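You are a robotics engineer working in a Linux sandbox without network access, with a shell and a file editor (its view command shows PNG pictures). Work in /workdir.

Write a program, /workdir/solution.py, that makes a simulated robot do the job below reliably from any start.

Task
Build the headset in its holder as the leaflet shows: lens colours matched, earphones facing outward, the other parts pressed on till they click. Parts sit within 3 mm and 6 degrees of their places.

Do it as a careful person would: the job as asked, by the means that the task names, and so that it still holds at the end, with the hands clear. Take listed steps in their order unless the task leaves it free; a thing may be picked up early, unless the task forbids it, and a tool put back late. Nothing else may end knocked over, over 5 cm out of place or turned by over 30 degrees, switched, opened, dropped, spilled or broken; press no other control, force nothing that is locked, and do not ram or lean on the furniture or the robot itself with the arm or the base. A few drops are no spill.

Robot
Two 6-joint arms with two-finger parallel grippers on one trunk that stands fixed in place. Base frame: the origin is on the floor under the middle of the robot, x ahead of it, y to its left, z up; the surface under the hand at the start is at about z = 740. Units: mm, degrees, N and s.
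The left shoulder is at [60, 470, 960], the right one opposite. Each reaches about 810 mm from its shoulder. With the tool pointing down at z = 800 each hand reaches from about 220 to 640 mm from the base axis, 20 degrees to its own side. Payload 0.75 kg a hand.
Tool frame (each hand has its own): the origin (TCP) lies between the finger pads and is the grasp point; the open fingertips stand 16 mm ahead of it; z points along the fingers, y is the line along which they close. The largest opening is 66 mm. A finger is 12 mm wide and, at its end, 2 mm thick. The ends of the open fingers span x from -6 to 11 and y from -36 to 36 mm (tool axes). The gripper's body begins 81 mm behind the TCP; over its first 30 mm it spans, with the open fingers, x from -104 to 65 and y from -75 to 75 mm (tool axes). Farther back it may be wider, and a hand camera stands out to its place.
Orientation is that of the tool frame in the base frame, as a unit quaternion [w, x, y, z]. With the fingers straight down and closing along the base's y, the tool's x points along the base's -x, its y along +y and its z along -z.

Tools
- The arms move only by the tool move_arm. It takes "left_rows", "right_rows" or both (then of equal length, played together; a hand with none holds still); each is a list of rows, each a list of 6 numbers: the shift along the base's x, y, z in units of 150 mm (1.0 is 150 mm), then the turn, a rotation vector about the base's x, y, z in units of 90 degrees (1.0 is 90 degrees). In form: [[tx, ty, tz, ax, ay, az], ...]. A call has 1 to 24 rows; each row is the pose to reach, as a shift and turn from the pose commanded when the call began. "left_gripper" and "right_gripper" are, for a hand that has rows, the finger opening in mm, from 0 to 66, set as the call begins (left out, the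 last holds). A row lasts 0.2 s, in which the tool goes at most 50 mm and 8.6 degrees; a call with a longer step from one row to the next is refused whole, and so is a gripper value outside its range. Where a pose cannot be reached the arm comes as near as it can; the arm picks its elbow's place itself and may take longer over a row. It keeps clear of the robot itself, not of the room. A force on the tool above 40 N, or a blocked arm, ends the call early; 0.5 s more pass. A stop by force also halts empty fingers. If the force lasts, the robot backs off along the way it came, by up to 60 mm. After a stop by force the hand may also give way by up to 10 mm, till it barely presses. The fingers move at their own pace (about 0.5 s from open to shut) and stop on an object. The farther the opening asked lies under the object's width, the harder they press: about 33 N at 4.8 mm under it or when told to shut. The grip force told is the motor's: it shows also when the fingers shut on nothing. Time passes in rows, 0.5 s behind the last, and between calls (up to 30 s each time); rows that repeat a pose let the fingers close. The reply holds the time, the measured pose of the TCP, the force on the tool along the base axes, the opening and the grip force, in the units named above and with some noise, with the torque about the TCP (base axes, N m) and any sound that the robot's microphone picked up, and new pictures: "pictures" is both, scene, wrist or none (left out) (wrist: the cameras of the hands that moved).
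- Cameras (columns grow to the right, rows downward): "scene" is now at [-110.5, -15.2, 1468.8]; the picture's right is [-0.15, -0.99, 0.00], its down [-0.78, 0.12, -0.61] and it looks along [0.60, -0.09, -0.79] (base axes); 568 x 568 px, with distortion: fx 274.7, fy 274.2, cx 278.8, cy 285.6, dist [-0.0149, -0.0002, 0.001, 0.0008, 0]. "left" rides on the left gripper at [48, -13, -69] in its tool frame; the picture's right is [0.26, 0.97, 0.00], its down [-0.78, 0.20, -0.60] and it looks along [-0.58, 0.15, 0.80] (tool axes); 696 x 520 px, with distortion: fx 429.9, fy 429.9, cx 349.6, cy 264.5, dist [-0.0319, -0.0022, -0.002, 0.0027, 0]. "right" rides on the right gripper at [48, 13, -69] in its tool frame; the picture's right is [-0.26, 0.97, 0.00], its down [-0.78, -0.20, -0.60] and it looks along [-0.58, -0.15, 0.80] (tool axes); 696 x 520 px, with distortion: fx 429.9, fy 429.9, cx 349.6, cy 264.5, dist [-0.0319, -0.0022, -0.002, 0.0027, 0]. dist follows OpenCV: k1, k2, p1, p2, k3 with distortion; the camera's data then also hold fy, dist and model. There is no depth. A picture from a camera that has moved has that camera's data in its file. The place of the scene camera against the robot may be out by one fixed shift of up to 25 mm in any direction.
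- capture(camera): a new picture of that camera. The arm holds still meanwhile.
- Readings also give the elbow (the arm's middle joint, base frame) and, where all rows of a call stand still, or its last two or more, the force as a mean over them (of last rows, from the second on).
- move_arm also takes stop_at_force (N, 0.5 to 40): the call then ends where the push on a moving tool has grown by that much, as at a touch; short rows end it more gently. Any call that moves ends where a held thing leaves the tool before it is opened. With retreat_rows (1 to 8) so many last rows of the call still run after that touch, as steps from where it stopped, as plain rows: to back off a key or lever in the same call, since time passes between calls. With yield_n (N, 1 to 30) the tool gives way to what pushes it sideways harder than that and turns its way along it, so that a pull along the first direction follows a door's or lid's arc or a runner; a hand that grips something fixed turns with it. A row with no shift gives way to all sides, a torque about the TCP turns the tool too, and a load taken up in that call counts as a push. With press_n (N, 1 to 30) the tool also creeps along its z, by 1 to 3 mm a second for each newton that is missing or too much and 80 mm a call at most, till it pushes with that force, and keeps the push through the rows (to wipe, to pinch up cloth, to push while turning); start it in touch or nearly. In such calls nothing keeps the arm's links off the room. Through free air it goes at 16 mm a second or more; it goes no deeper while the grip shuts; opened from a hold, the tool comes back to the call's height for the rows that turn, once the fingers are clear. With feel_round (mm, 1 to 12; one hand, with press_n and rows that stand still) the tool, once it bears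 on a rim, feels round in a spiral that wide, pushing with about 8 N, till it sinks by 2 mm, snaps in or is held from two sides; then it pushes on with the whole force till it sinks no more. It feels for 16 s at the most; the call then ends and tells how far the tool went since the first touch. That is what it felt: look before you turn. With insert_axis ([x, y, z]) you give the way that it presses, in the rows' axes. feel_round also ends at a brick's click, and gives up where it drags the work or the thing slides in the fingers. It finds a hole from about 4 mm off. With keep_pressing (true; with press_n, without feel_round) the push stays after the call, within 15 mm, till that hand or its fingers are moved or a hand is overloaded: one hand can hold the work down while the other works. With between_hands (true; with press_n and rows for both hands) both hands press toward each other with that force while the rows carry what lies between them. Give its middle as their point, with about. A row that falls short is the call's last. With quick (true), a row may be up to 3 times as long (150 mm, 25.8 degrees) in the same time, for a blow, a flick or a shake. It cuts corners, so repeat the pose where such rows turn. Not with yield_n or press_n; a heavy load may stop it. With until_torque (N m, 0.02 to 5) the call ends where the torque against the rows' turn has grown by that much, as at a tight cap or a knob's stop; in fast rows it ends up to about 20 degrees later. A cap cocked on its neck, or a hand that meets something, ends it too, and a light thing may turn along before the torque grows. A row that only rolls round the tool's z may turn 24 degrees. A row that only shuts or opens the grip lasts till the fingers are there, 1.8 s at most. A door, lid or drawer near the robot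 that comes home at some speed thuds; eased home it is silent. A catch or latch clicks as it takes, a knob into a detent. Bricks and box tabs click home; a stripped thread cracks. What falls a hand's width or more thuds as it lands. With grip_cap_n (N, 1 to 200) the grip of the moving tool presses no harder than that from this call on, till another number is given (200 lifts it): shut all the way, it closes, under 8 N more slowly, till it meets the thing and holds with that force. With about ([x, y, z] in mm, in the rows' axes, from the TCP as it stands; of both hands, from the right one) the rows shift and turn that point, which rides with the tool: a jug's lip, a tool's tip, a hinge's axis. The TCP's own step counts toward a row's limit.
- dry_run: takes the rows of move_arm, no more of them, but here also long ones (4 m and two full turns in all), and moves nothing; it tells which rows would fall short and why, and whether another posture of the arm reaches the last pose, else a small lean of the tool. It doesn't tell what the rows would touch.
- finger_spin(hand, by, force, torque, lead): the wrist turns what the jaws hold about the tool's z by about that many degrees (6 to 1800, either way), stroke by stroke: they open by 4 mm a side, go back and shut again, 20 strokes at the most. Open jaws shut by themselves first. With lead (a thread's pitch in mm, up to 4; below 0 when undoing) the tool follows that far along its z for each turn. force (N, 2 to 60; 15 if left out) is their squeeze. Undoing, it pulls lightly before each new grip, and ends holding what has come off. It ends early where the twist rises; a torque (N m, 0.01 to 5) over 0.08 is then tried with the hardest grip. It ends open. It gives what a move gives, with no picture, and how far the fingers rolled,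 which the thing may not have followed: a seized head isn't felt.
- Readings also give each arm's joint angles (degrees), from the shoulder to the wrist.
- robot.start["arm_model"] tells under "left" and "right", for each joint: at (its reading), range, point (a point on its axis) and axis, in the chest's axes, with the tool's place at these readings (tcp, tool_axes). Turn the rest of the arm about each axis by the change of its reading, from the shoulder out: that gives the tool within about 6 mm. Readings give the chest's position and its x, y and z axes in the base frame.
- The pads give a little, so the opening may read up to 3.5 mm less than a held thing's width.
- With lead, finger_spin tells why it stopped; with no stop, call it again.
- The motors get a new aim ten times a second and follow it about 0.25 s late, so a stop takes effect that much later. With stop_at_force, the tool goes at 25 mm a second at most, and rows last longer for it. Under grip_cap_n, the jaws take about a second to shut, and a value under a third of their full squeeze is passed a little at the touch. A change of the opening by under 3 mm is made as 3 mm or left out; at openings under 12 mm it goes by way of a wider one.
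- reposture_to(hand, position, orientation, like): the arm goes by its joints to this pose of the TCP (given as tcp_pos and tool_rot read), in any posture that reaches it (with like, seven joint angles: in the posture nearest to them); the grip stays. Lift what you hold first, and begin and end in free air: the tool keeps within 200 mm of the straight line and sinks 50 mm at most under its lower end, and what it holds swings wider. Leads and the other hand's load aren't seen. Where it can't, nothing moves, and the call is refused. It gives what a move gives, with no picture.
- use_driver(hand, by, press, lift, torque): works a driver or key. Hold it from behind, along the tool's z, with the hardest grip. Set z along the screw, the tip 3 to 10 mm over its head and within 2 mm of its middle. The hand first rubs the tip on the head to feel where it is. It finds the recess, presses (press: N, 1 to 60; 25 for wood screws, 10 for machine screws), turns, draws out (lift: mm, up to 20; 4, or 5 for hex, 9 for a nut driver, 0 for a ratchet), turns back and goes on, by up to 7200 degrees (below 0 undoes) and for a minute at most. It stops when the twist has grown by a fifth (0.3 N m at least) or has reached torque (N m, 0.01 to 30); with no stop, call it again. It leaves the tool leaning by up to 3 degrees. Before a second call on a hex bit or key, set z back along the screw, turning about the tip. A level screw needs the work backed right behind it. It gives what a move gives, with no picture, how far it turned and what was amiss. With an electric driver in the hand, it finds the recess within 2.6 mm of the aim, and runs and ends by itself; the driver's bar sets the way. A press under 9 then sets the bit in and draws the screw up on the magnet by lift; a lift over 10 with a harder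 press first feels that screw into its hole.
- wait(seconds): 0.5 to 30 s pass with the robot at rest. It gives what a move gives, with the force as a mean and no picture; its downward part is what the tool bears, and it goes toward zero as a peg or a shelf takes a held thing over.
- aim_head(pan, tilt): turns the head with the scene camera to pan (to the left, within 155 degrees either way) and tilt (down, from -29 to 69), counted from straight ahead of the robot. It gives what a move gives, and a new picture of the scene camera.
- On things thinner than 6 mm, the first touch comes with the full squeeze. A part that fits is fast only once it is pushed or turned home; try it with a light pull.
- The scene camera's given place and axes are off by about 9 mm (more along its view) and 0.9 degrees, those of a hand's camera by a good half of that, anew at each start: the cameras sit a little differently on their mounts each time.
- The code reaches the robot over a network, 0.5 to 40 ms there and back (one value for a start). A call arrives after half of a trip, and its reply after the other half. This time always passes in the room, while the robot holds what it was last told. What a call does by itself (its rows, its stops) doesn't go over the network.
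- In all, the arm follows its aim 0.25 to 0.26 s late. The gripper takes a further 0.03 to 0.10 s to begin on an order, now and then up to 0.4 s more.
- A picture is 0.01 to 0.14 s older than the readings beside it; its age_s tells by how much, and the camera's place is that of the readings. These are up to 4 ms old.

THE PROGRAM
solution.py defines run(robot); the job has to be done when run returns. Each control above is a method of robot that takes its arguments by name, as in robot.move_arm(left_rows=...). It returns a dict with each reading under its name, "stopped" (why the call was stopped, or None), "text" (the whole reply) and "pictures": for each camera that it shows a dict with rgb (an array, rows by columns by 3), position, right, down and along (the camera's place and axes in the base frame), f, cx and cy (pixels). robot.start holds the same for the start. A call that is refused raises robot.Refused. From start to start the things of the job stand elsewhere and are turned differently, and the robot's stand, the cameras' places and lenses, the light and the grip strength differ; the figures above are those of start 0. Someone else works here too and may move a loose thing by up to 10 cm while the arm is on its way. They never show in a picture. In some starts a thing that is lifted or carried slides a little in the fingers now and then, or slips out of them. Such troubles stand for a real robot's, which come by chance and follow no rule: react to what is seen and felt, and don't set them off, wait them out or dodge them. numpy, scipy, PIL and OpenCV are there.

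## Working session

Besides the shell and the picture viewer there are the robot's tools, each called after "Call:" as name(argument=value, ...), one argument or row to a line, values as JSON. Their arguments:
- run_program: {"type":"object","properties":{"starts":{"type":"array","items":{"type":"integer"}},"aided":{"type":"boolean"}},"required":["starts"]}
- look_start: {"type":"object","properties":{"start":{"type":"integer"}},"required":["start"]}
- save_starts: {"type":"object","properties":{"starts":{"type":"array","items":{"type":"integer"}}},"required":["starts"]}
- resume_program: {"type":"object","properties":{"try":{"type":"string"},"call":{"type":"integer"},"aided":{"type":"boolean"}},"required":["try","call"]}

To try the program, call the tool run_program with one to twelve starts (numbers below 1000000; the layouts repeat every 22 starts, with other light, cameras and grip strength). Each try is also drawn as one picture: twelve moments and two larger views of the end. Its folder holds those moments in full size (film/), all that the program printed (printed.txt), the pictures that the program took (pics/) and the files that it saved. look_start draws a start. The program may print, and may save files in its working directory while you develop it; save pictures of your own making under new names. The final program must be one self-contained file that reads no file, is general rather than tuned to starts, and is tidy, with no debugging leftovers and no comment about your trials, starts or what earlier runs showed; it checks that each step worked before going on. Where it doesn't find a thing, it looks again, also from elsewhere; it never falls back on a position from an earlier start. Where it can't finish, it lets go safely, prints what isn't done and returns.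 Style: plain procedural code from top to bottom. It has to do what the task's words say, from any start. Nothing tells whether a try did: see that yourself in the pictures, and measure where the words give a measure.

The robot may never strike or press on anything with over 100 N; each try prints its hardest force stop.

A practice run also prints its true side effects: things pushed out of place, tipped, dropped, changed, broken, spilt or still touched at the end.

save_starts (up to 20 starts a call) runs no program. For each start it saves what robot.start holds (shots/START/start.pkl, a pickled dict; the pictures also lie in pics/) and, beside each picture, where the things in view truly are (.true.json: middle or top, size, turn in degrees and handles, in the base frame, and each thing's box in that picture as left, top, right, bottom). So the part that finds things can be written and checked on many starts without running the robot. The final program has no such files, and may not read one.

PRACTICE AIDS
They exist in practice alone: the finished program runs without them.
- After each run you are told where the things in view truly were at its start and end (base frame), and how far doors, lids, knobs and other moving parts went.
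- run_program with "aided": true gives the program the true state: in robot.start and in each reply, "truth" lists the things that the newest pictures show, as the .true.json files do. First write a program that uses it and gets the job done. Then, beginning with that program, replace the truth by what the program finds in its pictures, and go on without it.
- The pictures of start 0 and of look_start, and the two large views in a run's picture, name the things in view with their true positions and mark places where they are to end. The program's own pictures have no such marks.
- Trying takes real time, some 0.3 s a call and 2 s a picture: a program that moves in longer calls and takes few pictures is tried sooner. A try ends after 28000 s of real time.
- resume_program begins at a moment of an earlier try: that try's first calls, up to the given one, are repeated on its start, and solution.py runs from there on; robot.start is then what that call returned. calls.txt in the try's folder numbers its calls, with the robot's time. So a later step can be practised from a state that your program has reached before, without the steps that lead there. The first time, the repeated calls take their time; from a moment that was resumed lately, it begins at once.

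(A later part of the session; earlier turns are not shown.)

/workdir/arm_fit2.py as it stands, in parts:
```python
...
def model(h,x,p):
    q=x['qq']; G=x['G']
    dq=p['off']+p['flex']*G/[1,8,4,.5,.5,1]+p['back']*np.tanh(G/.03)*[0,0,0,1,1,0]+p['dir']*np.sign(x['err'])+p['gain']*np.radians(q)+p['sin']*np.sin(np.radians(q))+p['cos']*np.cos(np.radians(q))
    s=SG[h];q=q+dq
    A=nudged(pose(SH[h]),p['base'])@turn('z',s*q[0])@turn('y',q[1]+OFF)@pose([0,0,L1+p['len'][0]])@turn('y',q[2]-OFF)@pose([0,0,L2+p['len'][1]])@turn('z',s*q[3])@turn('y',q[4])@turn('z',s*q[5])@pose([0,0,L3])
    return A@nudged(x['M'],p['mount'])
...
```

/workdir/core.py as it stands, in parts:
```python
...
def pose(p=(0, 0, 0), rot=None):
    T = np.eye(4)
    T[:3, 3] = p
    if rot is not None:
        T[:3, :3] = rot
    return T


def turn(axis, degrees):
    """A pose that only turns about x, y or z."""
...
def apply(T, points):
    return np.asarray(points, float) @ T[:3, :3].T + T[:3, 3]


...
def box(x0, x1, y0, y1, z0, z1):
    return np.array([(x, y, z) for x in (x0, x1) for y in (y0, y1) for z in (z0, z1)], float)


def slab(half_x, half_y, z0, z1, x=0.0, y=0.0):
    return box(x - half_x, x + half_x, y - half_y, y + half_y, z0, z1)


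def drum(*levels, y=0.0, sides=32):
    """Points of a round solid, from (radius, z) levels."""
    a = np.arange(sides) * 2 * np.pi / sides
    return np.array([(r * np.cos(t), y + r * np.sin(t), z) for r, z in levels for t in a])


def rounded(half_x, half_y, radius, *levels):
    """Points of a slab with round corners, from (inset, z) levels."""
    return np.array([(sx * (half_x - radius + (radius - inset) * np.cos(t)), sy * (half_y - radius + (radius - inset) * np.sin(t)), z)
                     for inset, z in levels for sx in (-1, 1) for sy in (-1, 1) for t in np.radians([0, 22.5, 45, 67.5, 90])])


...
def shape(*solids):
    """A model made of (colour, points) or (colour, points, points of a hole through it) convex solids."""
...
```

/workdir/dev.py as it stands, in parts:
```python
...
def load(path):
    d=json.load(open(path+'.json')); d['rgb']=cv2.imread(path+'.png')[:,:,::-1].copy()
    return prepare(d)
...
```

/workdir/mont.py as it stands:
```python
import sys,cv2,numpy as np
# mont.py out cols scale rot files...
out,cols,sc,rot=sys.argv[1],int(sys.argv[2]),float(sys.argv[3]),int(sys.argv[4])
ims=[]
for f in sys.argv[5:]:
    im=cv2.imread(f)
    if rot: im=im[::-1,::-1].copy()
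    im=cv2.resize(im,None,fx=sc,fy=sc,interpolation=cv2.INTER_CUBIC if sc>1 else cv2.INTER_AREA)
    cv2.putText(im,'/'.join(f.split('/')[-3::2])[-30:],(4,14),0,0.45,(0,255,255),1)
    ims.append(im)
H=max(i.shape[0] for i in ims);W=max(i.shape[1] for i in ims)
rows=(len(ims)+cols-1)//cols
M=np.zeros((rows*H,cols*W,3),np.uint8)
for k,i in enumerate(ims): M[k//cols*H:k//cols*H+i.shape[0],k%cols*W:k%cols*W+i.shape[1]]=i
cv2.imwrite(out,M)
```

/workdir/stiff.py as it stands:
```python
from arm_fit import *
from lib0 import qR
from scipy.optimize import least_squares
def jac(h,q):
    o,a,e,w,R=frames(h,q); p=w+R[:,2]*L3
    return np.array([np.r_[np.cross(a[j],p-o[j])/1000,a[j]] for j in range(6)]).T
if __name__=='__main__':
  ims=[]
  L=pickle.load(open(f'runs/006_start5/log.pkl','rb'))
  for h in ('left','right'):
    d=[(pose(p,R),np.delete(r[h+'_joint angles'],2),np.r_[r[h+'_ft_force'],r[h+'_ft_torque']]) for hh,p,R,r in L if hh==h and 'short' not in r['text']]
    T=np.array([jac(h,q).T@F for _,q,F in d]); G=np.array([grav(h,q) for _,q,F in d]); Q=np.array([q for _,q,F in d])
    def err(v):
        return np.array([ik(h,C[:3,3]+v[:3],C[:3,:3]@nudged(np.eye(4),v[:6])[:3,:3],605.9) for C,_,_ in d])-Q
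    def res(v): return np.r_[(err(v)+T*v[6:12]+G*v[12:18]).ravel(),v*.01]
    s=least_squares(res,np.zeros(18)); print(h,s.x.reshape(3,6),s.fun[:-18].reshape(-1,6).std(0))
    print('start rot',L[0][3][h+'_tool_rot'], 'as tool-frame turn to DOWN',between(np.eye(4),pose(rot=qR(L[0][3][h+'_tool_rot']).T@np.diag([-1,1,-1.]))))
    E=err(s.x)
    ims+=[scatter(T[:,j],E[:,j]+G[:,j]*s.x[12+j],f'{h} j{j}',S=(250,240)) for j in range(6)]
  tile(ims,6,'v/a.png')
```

View /workdir/v/a.png

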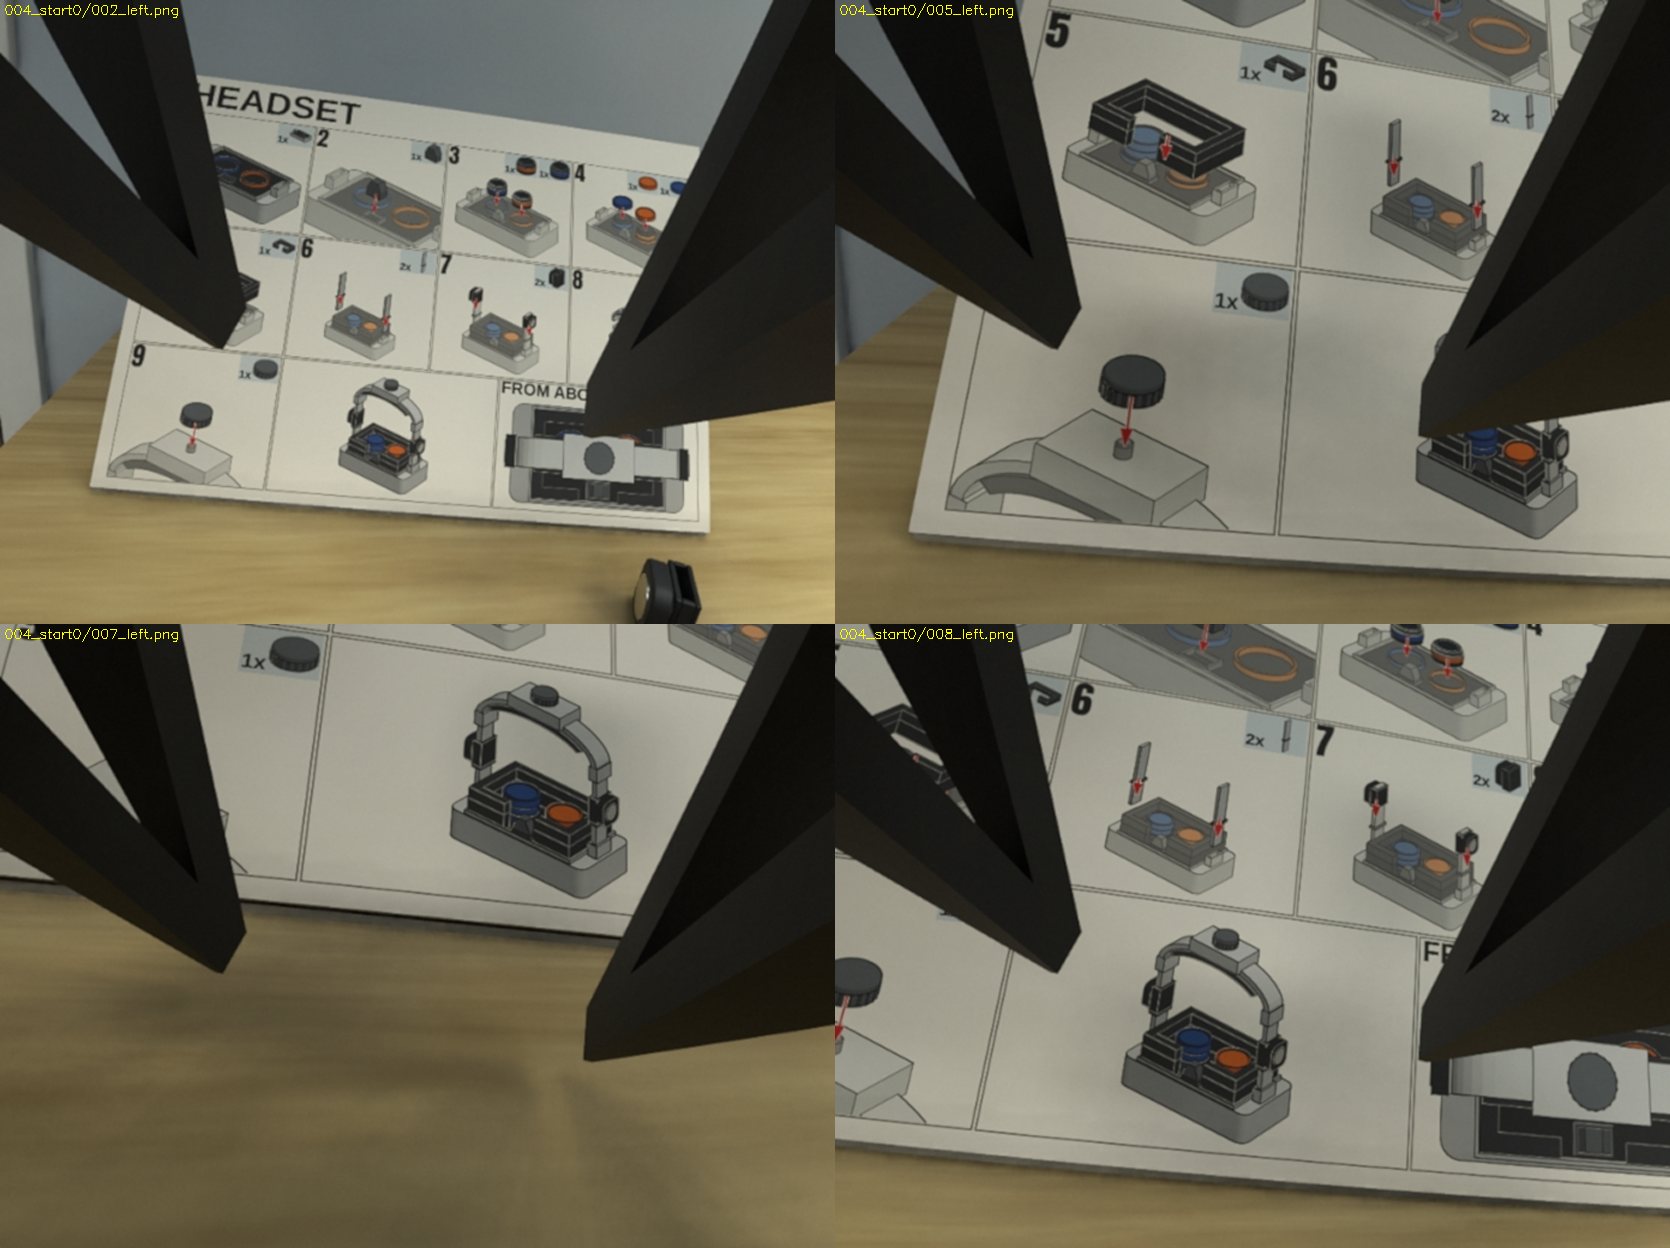

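```bash
cd /workdir && cat hyst.py; tail -30 solution.py; python3 - <<'E'
import pickle,numpy as np
from lib0 import *
for run in ('005_start0','006_start5'):
  for h,p,R,r in pickle.load(open(f'runs/{run}/log.pkl','rb')):
    if 'short' in r['text']:
        print(run,h,np.round(p),R.round(2).tolist(),r[h+'_tcp_pos'],[l for l in r['text'].split('\n') if 'short' in l][0][:400])
r=pickle.load(open('runs/007_start5/log.pkl','rb'))
print(r[-1][3]['text'])
for t in __import__('json').load(open('shots/0/pics/000_scene.true.json'))['things']:
    if t['name'] in('leaflet','headset body'): print(t)
E
python3 hyst.py | head -120
```

```text
from stiff import *
ims=[]
for s in (5,8):
    L=pickle.load(open(f'runs/007_start{s}/log.pkl','rb')); h='right'
    d=[(ik(h,p,R,600),np.delete(r[h+'_joint angles'],2),r) for t,p,R,r in L if t in('sweep','wait')]
    C=np.array([x[0] for x in d]);Q=np.array([x[1] for x in d])
    ims+=[scatter(C[:,j]-C[0,j],Q[:,j]-C[0,j],f'{s} j{j}',S=(250,250),c=np.arange(len(d))//11) for j in range(6)]
    print([x[2]['right_tcp_pos'] for x in d[-3:]])
    if s==5:
      for t,p,R,r in L:
        if t in('push','press','after','up'):
            q=np.delete(r[h+'_joint angles'],2); F=np.r_[r[h+'_ft_force'],r[h+'_ft_torque']]
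            print(t,p[2],r[h+'_tcp_pos'],F,'e',ik(h,p,R,600)-q,'tau',jac(h,q).T@F)
tile(ims,6,'v/a.png')
    return goto(robot,h,p,R,pics='wrist',**kw)
def up(robot,h,z=960):
    p,R=CMD[h]; p=np.array([p[0],p[1],max(z,p[2])])
    while ik(h,p,R) is None:
        d=p-SH[h]; d[2]=0; p=p-d/np.linalg.norm(d)*10
    return goto(robot,h,p,R,hold=0)
def one(robot,h,p,R,tag,n=1,**kw):
    p0,R0=CMD[h]
    row=list(np.r_[(p-p0)/150,Rot.from_matrix(R@R0.T).as_rotvec(degrees=True)/90])
    r=robot.move_arm(**{h+'_rows':[row]*n},**kw); CMD[h]=(p,R); LOG.append((tag,p,R,r)); return r
def run(robot):
    init(robot)
    h='right'
    CMD[h]=(CMD[h][0]+[0,0,9],DOWN)
    goto(robot,h,[380,-480,950],DOWN,grip=0)
    R=rz(20)@ry(-20)@DOWN; p=np.array([400,-480,830.])
    goto(robot,h,p,R,hold=3)
    q0=ik(h,p,R)
    seq=list(np.arange(0,1.6,.15))+list(np.arange(1.5,-1.6,-.15))+list(np.arange(-1.5,.1,.3))
    for a in seq: one(robot,h,*fk(h,q0+a*np.array([.5,1,-1,1,1,1])),'sweep')
    for k in range(2): LOG.append(('wait',*CMD[h],robot.wait(seconds=1.5)))
    goto(robot,h,[400,-480,775],R,hold=2)
    for z in list(np.arange(772,735,-3))+list(np.arange(739,775,6)):
        r=one(robot,h,np.array([400,-480,z*1.]),R,'push')
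        if r['stopped'] or np.linalg.norm(r[h+'_ft_force'])>32: print(r['text']); break
    goto(robot,h,[400,-480,775],R,hold=2)
    r=one(robot,h,*CMD[h],'press',n=10,press_n=15,insert_axis=[0,0,-1]); print(r['text'])
    r=one(robot,h,*CMD[h],'after',n=2)
    r=one(robot,h,CMD[h][0]+[0,0,30],R,'up',n=3)
    pickle.dump(LOG,open('log.pkl','wb'))
005_start0 right [219. -81. 788.] [[-0.34, -0.94, 0.0], [-0.94, 0.34, 0.0], [0.0, 0.0, -1.0]] [218.2, -78.9, 831.8] right hand out of reach, approached as far as the arm can: row 3 (row 3: the arm would meet the robot's body; short by 40.0 mm and 0.0 degrees)
clock: 47.8
left_tcp_pos: [309.1, 173.5, 1061.6]
left_tool_rot: [-0.007, 0.001, 1.0, 0.008]
left_ft_force: [0.3, 0.2, 0.3]
left_mean force: [0.27, -0.33, 0.06]
left_ft_torque: [0.0, 0.02, 0.01]
left_gripper_width: 65.9
left_gripper_force: 0.3
left_joint angles: [50.0, 6.2, 0.0, 82.0, 0.0, 93.1, 49.8]
left_elbow: [119.1, 399.9, 1252.0]
right_tcp_pos: [395.7, -480.9, 784.7]
right_tool_rot: [0.172, -0.179, 0.968, 0.037]
right_ft_force: [3.4, -1.5, -4.9]
right_mean force: [3.86, -0.97, -3.61]
right_ft_torque: [-0.06, -0.03, 0.0]
right_gripper_width: 0.0
right_gripper_force: 0.0
right_joint angles: [-7.8, 14.3, 0.0, 137.3, 43.5, 14.7, -69.7]
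right_elbow: [190.9, -488.0, 1236.2]
right joints allow a turn about the tool's z of: [240.0, -110.0]
chest position: [-0.0, -0.0, 960.1]
chest axes: [[1.0, 0.0, 0.0], [0.0, 1.0, 0.0], [0.0, 0.0, 1.0]]
head pan, tilt: [1.9, 48.3]
stops so far: 1, the hardest at 52 N
{'name': 'headset body', 'centre': [447.0, -115.0, 777.0], 'size': [196.0, 102.0, 58.0], 'yaw': -90.0, 'tilt': 0, 'foot_top_z': [748.0, 806.0], 'box': [253, 255, 319, 292]}
{'name': 'leaflet', 'centre': [757.0, -48.0, 873.0], 'size': [420.0, 193.0, 265.0], 'yaw': -97.0, 'tilt': 0, 'foot_top_z': [740.0, 1005.0], 'box': [186, 145, 313, 238]}
[[393.6, -482.1, 826.9], [394.0, -482.1, 827.1], [394.3, -482.0, 827.4]]
push 772.0 [398.8, -479.7, 773.0] [ 0.2  -0.9   1.6   0.07  0.04  0.03] e [ 0.3   0.14  0.04 -0.13 -0.76  0.68] tau [-0.27 -0.55 -0.4   0.01 -0.11 -0.  ]
push 769.0 [398.8, -481.1, 770.1] [ 1.1  -1.    2.    0.03  0.07  0.03] e [ 0.3   0.26 -0.07  0.29 -0.36  0.01] tau [-0.3  -0.83 -0.87  0.02 -0.25 -0.01]
push 766.0 [398.4, -480.8, 766.2] [ 1.   -0.5   3.    0.06  0.07  0.04] e [ 0.3   0.08 -0.18 -0.15 -0.25  0.5 ] tau [-0.12 -1.14 -0.97  0.05 -0.13 -0.01]
push 763.0 [398.4, -480.6, 763.9] [ 1.6  -1.2   0.9   0.05  0.04 -0.01] e [ 0.3   0.21 -0.19 -0.04 -0.31  0.34] tau [-0.4  -0.6  -0.92  0.07 -0.32  0.03]
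push 760.0 [398.3, -480.7, 761.1] [ 0.3  -0.4   1.7   0.09  0.05  0.03] e [ 0.3   0.34 -0.22  0.32 -0.34 -0.06] tau [-0.1  -0.58 -0.41  0.03 -0.01  0.01]
push 757.0 [397.7, -480.4, 758.3] [-4.3  -1.6   7.7   0.06  0.15  0.07] e [ 0.3   0.37 -0.25  0.52 -0.45 -0.01] tau [-0.52 -1.62  0.67 -0.11  0.16 -0.03]
push 754.0 [398.0, -480.6, 758.1] [-12.4   -1.3   19.1    0.01   0.34   0.08] e [ 0.4   1.   -0.49  0.47 -0.63  0.19] tau [-0.49 -3.65  2.55 -0.26  0.81 -0.03]
push 751.0 [398.1, -480.9, 758.4] [-18.9   -2.4   28.9    0.04   0.49   0.04] e [ 0.6   1.54 -0.74  0.76 -0.78 -0.04] tau [-0.98 -5.51  3.9  -0.31  1.03  0.04]
press 775.0 [396.4, -481.3, 758.7] [-0.5   1.    0.2  -0.07 -0.08 -0.01] e [  1.    -3.28  -0.56 -17.81   1.27  19.61] tau [ 0.32 -0.03  0.17 -0.02  0.13 -0.02]
after 775.0 [396.3, -481.3, 758.7] [-1.5   0.2  -0.2  -0.07 -0.06 -0.05] e [  0.9   -3.28  -0.56 -16.81   1.27  18.61] tau [ 0.    0.3   0.67 -0.03  0.05  0.02]
up 805.0 [395.7, -480.9, 784.7] [ 3.4  -1.5  -4.9  -0.06 -0.03  0.  ] e [  0.9   -3.75  -0.97 -12.54   2.8   14.44] tau [-0.47  0.97 -0.66 -0.04 -0.62 -0.02]
[[394.1, -480.5, 825.3], [394.6, -480.3, 825.5], [394.8, -480.4, 825.5]]
```

```bash
mkdir -p /workdir/src && cd /workdir && cp core.py src/1core.py && cat > src/2models.py <<'E'
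# ---------------------------------------------------------------- the things (mm, origin under the middle)

TABLE = 740.0
WHITE, GREY, DARK, BLACK = (205, 203, 197), (112, 110, 110), (50, 48, 47), (36, 34, 33)
BLUE, ORANGE, TEAL, FINGER_BLACK = (35, 75, 160), (205, 95, 22), (55, 85, 110), (11, 11, 11)
X, Y, Z = np.eye(3)


def body_model():
    solids = [(WHITE, rounded(51, 98.1, 12, (0, 8), (0, 43.6), (0.45, 44.65), (1.5, 45.1))),
              (DARK, rounded(45.1, 73, 6.3, (0, 44), (0, 47.6))),
              (WHITE, slab(48.6, 77.2, 45.1, 52.3), slab(46.5, 74.5, 45.1, 52.3)),
              ((80, 80, 82), slab(9.1, 13.15, 47.6, 53.3, x=-34), slab(7.5, 11.5, 47.6, 53.3, x=-34))]
    for side, colour in ((1, BLUE), (-1, ORANGE)):
        solids.append((colour, *(drum((r, 47.6), (r, 54.35), y=32 * side) + 3 * X for r in (23.9, 21.5))))
        solids.append((WHITE, slab(15.25, 6.3, 45.1, 65.1, y=87.1 * side), slab(12.5, 3.5, 45.1, 65.1, y=87.1 * side)))
    return shape(*solids)


def holder_model():
    slots = [(TEAL, slab(7.9, 16.7, 3.3, 20.9, x, -178), slab(3.5, 12.5, 3.3, 20.9, x, -178)) for x in (-80, -20)]
    return shape((TEAL, slab(62, 109, 0, 22.2), slab(51.8, 99.1, 0, 22.2)), (TEAL, slab(62.85, 109.9, 0, 7.1)),
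                 (TEAL, slab(50, 22, 0, 3.3, -50, -178)), *slots)


def barrel_model(colour):
    return shape((BLACK, drum((20.9, 0), (20.9, 20))), (colour, drum((21, 7.8), (21, 17.2))),
                 (DARK, drum((18.15, 20), (18.15, 25.3))), ((22, 28, 48), drum((14.6, 24.3), (14.6, 25.4))))


def ring_model(colour):
    return shape((colour, drum((23.07, 0), (23.07, 10.1)), drum((19.3, 0), (19.3, 10.1))))


def cushion_model():
    walls = [(-74, 74, 34, 46), (-74, -62, -46, 46), (62, 74, -46, 46), (-74, -22.75, -46, -34), (22.75, 74, -46, -34)]
    return shape(*[(DARK, np.vstack([box(a, b, c, d, 0, 33.1), box(a + 4, b - 4, c + 4, d - 4, 33.1, 37)])) for a, b, c, d in walls])


def band_model():
    def arc(wide, high, half, angles):
        return np.array([(wide * np.cos(t), y, 19.8 + high * np.sin(t)) for t in np.radians(angles) for y in (-half, half)])

    whole, pad = np.linspace(0, 180, 25), np.linspace(30.5, 149.5, 9)
    return shape(*[(WHITE, slab(6.3, 15.1, 0, 20.7, x), slab(3.5, 12.5, 0, 16, x)) for x in (-87.1, 87.1)],
                 (WHITE, arc(92, 46.1, 14.75, whole), arc(84.3, 39, 14.75, whole)),
                 *[((58, 56, 56), np.vstack([arc(84.3, 39, 19.2, pad[k:k + 2]), arc(76.2, 29.7, 19.2, pad[k:k + 2])])) for k in range(8)],
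                 (WHITE, rounded(39, 22.5, 2.5, (2, 58), (0, 60), (0, 75.8), (2, 77.8))), (GREY, drum((4.9, 77.8), (4.9, 85.8), sides=12)))


def finger_model(side):
    wedge = np.array([(x, y, 15.4) for x in (-0.46, 9.53) for y in (-0.34, 0.93)] + [(x, y, -38.8) for x in (-19.6, 20.6) for y in (4.8, 24)])
    knuckle = [(18.8 + 9.4 * np.cos(t), -49.4 + 9.4 * np.sin(t)) for t in np.radians(np.arange(-30, 130, 15))]
    base = np.array([(x, 1.13 - 0.0954 * z + y, z) for x, z in knuckle + [(-15.8, -28), (-24, -50), (-18, -70), (8.3, -70)] for y in (0, 18.65)])
    return shape(*[(FINGER_BLACK, points * [1, side, 1]) for points in (wedge, base)])


BODY, HOLDER = body_model(), holder_model()
LEAFLET = shape(((215, 212, 196), apply(turn("y", 13), box(0, 4, -210, 210, 0, 272))))
NOSE = shape((GREY, slab(10.85, 6.6, 0, 11.2)), (GREY, np.vstack([slab(10.85, 6.6, 11.2, 11.3), slab(5.55, 6.15, 23.4, 23.5)])))
STRAP = shape(((190, 187, 182), slab(2.75, 11.65, 0, 127.4)), (GREY, slab(5.8, 14.85, 46, 48.85)))
EARPHONE = shape((BLACK, slab(6.15, 15.05, 0, 35.5), slab(3.6, 12.6, 0, 35.5)),
                 (BLACK, rounded(18, 16.9, 9.35, (0, 6.15), (0, 15.5), (2, 17.5))[:, ::-1] + 17.9 * Z))
DIAL = shape((GREY, drum((16.95, 0), (16.95, 12.5), (16.2, 13.25))))
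FINGERS = {side: finger_model(side) for side in (1, -1)}
PALM = shape((FINGER_BLACK, box(-22, 28, -75, 75, -111, -72)), (FINGER_BLACK, box(28, 65, -32, 32, -111, -58)),
             (FINGER_BLACK, box(-104, -22, -23, 23, -135, -92)), (FINGER_BLACK, box(-30, 30, -30, 30, -225, -111)))
PAD = np.array([4.5, 0, 12.4])


def grasps(*pinches):
    """Tool poses in a part's frame, with widths and costs, from (point, closing axis, width, cost) pinches."""
    poses, rest = [], []
    for point, axis, width, cost in pinches:
        first = np.cross(axis, X if abs(axis[2]) > 0.9 else Z)
        for y in (axis, -axis):
            for angle in np.arange(0, 360, 7.5):
                poses.append(pose(point, np.c_[np.cross(y, first), y, first]) @ turn("y", angle) @ pose(-PAD))
                rest.append((width, cost))
    return np.array(poses), *np.array(rest).T


def round_grasps(width, *heights):
    return grasps(*[(z * Z, turn("z", a)[:3, 0], width, cost) for z, cost in heights for a in range(0, 180, 15)])


def part(model, goal, turns, held_by, depth, rests, press):
    """goal: its pose on the body; turns: in how many turns it fits there; depth: how far it goes in;
    rests: the ways it can lie on the table; press: where to push it home."""
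    return {"model": model, "goals": np.array([goal @ turn("z", 360 * k / turns) for k in range(turns)]), "round": turns > 2,
            "grasps": held_by[0], "widths": held_by[1], "costs": held_by[2], "depth": depth, "press": np.array(press, float),
            "rests": [pose(-apply(rest, model["points"])[:, 2].min() * Z) @ rest for rest in rests]}


def parts_list():
    """The parts in the leaflet's order."""
    upright, on_side, upside_down, quarter = np.eye(4), turn("x", 90), turn("x", 180), turn("z", 90)
    parts = {"nose guard": part(
        NOSE, pose([-34, 0, 48]) @ quarter, 2,
        grasps((13 * Z, Y, 14, 0), *[((0, y, 12), X, 22, 0.5) for y in (-1.5, 1.5)], *[((0, y, 8), X, 22, 0.5) for y in (-1.5, 1.5)],
               *[((0, y, 12), Z, 24, 1.5) for y in (-1.5, 1.5)]),
        6, [upright, on_side, turn("y", 90), turn("y", 113)], [(0, 0, 24)])}
    colours = (("blue", BLUE, 32), ("orange", ORANGE, -32))
    for name, colour, y in colours:
        parts[f"{name} lens barrel"] = part(barrel_model(colour), pose([3, y, 48]), 24, round_grasps(42, (15, 0)),
                                            7, [upright, on_side, upside_down], [(0, 0, 26)])
    for name, colour, y in colours:
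        parts[f"{name} lens ring"] = part(ring_model(colour), pose([3, y, 68]), 24, round_grasps(46, (5.5, 0), (7.5, 0.2)),
                                          6, [upright], [(0, 0, 11)])
    parts["face cushion"] = part(
        cushion_model(), pose([0, 0, 48]) @ turn("z", -90), 1,
        grasps(*[((x, 40, 24), Y, 12, abs(x) / 60) for x in (-30, 0, 30)], *[((x, y, 24), X, 12, 1) for x in (-68, 68) for y in (-12, 12)],
               *[((x, -40, 24), Y, 12, 1.5) for x in (-40, 40)]),
        5, [upright, upside_down], [(0, 40, 38), (-68, -10, 38), (68, -10, 38)])
    sides = (("left", 1), ("right", -1))
    for name, side in sides:
        parts[f"{name} strap arm"] = part(
            STRAP, pose([0, 87 * side, 48]) @ quarter, 2,
            grasps(*[(z * Z, axis, width, z / 150 + cost) for z in (70, 90, 112) for axis, width, cost in ((X, 6, 0), (Y, 24, 0.3))]),
            18, [upright, turn("y", 92.2), turn("y", 86.3)], [(0, 0, 128)])
    for name, side in sides:
        parts[f"{name} earphone"] = part(
            EARPHONE, pose([0, 87 * side, 97.5]) @ turn("z", 90 * side), 1,
            grasps(((6, 0, 20), X, 24, 0), ((10, 0, 20), Y, 34, 0.3)),
            78.5, [upright, turn("y", 90), turn("y", -90), on_side, turn("x", -90)], [])
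    parts["head band"] = part(
        band_model(), pose([0, 0, 160]) @ quarter, 2,
        grasps(*[((0, y, 63.5), Z, 28.5, 0) for y in (-12, 12)], (66 * Z, Y, 45, 0),
               *[((x, y, 12), X, 12.6, 2) for x in (-87, 87) for y in (-3, 3)]),
        16, [upright, turn("x", 83)], [(-20, 0, 78), (20, 0, 78)])
    parts["strap dial"] = part(DIAL, pose([0, 0, 238]), 24, round_grasps(34, (6.5, 0), (8.5, 0.2)), 8, [upright], [(0, 0, 14)])
    return parts


PARTS = parts_list()
MODELS = {"body": BODY, "holder": HOLDER, "leaflet": LEAFLET, **{name: p["model"] for name, p in PARTS.items()}}
E
python3 mont.py v/a.png 2 1.2 0 runs/004_start0/pics/012_scene.png shots/3/pics/000_scene.png; ls runs/006_start5/film; grep -l leaflet shots/*/pics/*.true.json | wc -l; python3 - <<'E'
import json,glob
seen=set()
for f in sorted(glob.glob('/workdir/shots/*/pics/*.true.json')):
    for t in json.load(open(f))['things']:
        if t['name'] not in ('nose guard','blue lens barrel','orange lens barrel','blue lens ring','orange lens ring','face cushion','strap arm','earphone','head band','strap dial','headset body'):
            k=(f.split('/')[3],t['name'],str(t['centre']),str(t['size']),t['yaw'])
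            if k not in seen: seen.add(k); print(k)
E
```

```text
00_0s.png
01_18s.png
02_40s.png
03_67s.png
04_90s.png
05_111s.png
06_134s.png
07_162s.png
08_196s.png
09_250s.png
10_304s.png
11_345s.png
18
('0', 'leaflet', '[757.0, -48.0, 873.0]', '[420.0, 193.0, 265.0]', -97.0)
('2', 'leaflet', '[765.0, -249.0, 873.0]', '[420.0, 193.0, 265.0]', -74.0)
('22', 'leaflet', '[757.0, -48.0, 873.0]', '[420.0, 193.0, 265.0]', -97.0)
('24', 'leaflet', '[765.0, -249.0, 873.0]', '[420.0, 193.0, 265.0]', -74.0)
('25', 'short divider', '[557.0, -630.0, 766.0]', '[111.0, 4.0, 44.0]', -90.0)
('25', 'short divider', '[597.0, -630.0, 766.0]', '[111.0, 4.0, 44.0]', -90.0)
('26', 'blue tea caddy', '[662.0, -925.0, 770.0]', '[48.0, 48.0, 60.0]', -90.0)
('26', 'tea chest', '[737.0, -765.0, 761.0]', '[190.0, 133.0, 42.0]', -90.0)
('26', 'black tea caddy', '[662.0, -1000.0, 770.0]', '[48.0, 48.0, 60.0]', -90.0)
('26', 'short divider', '[657.0, -530.0, 766.0]', '[111.0, 4.0, 44.0]', -90.0)
('29', 'leaflet', '[701.0, -71.0, 873.0]', '[420.0, 193.0, 265.0]', -96.0)
('3', 'short divider', '[557.0, -630.0, 766.0]', '[111.0, 4.0, 44.0]', -90.0)
('3', 'short divider', '[597.0, -630.0, 766.0]', '[111.0, 4.0, 44.0]', -90.0)
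('38', 'leaflet', '[781.0, 86.0, 873.0]', '[420.0, 193.0, 265.0]', -87.0)
('39', 'short divider', '[557.0, -630.0, 766.0]', '[111.0, 4.0, 44.0]', -90.0)
('39', 'short divider', '[597.0, -630.0, 766.0]', '[111.0, 4.0, 44.0]', -90.0)
```

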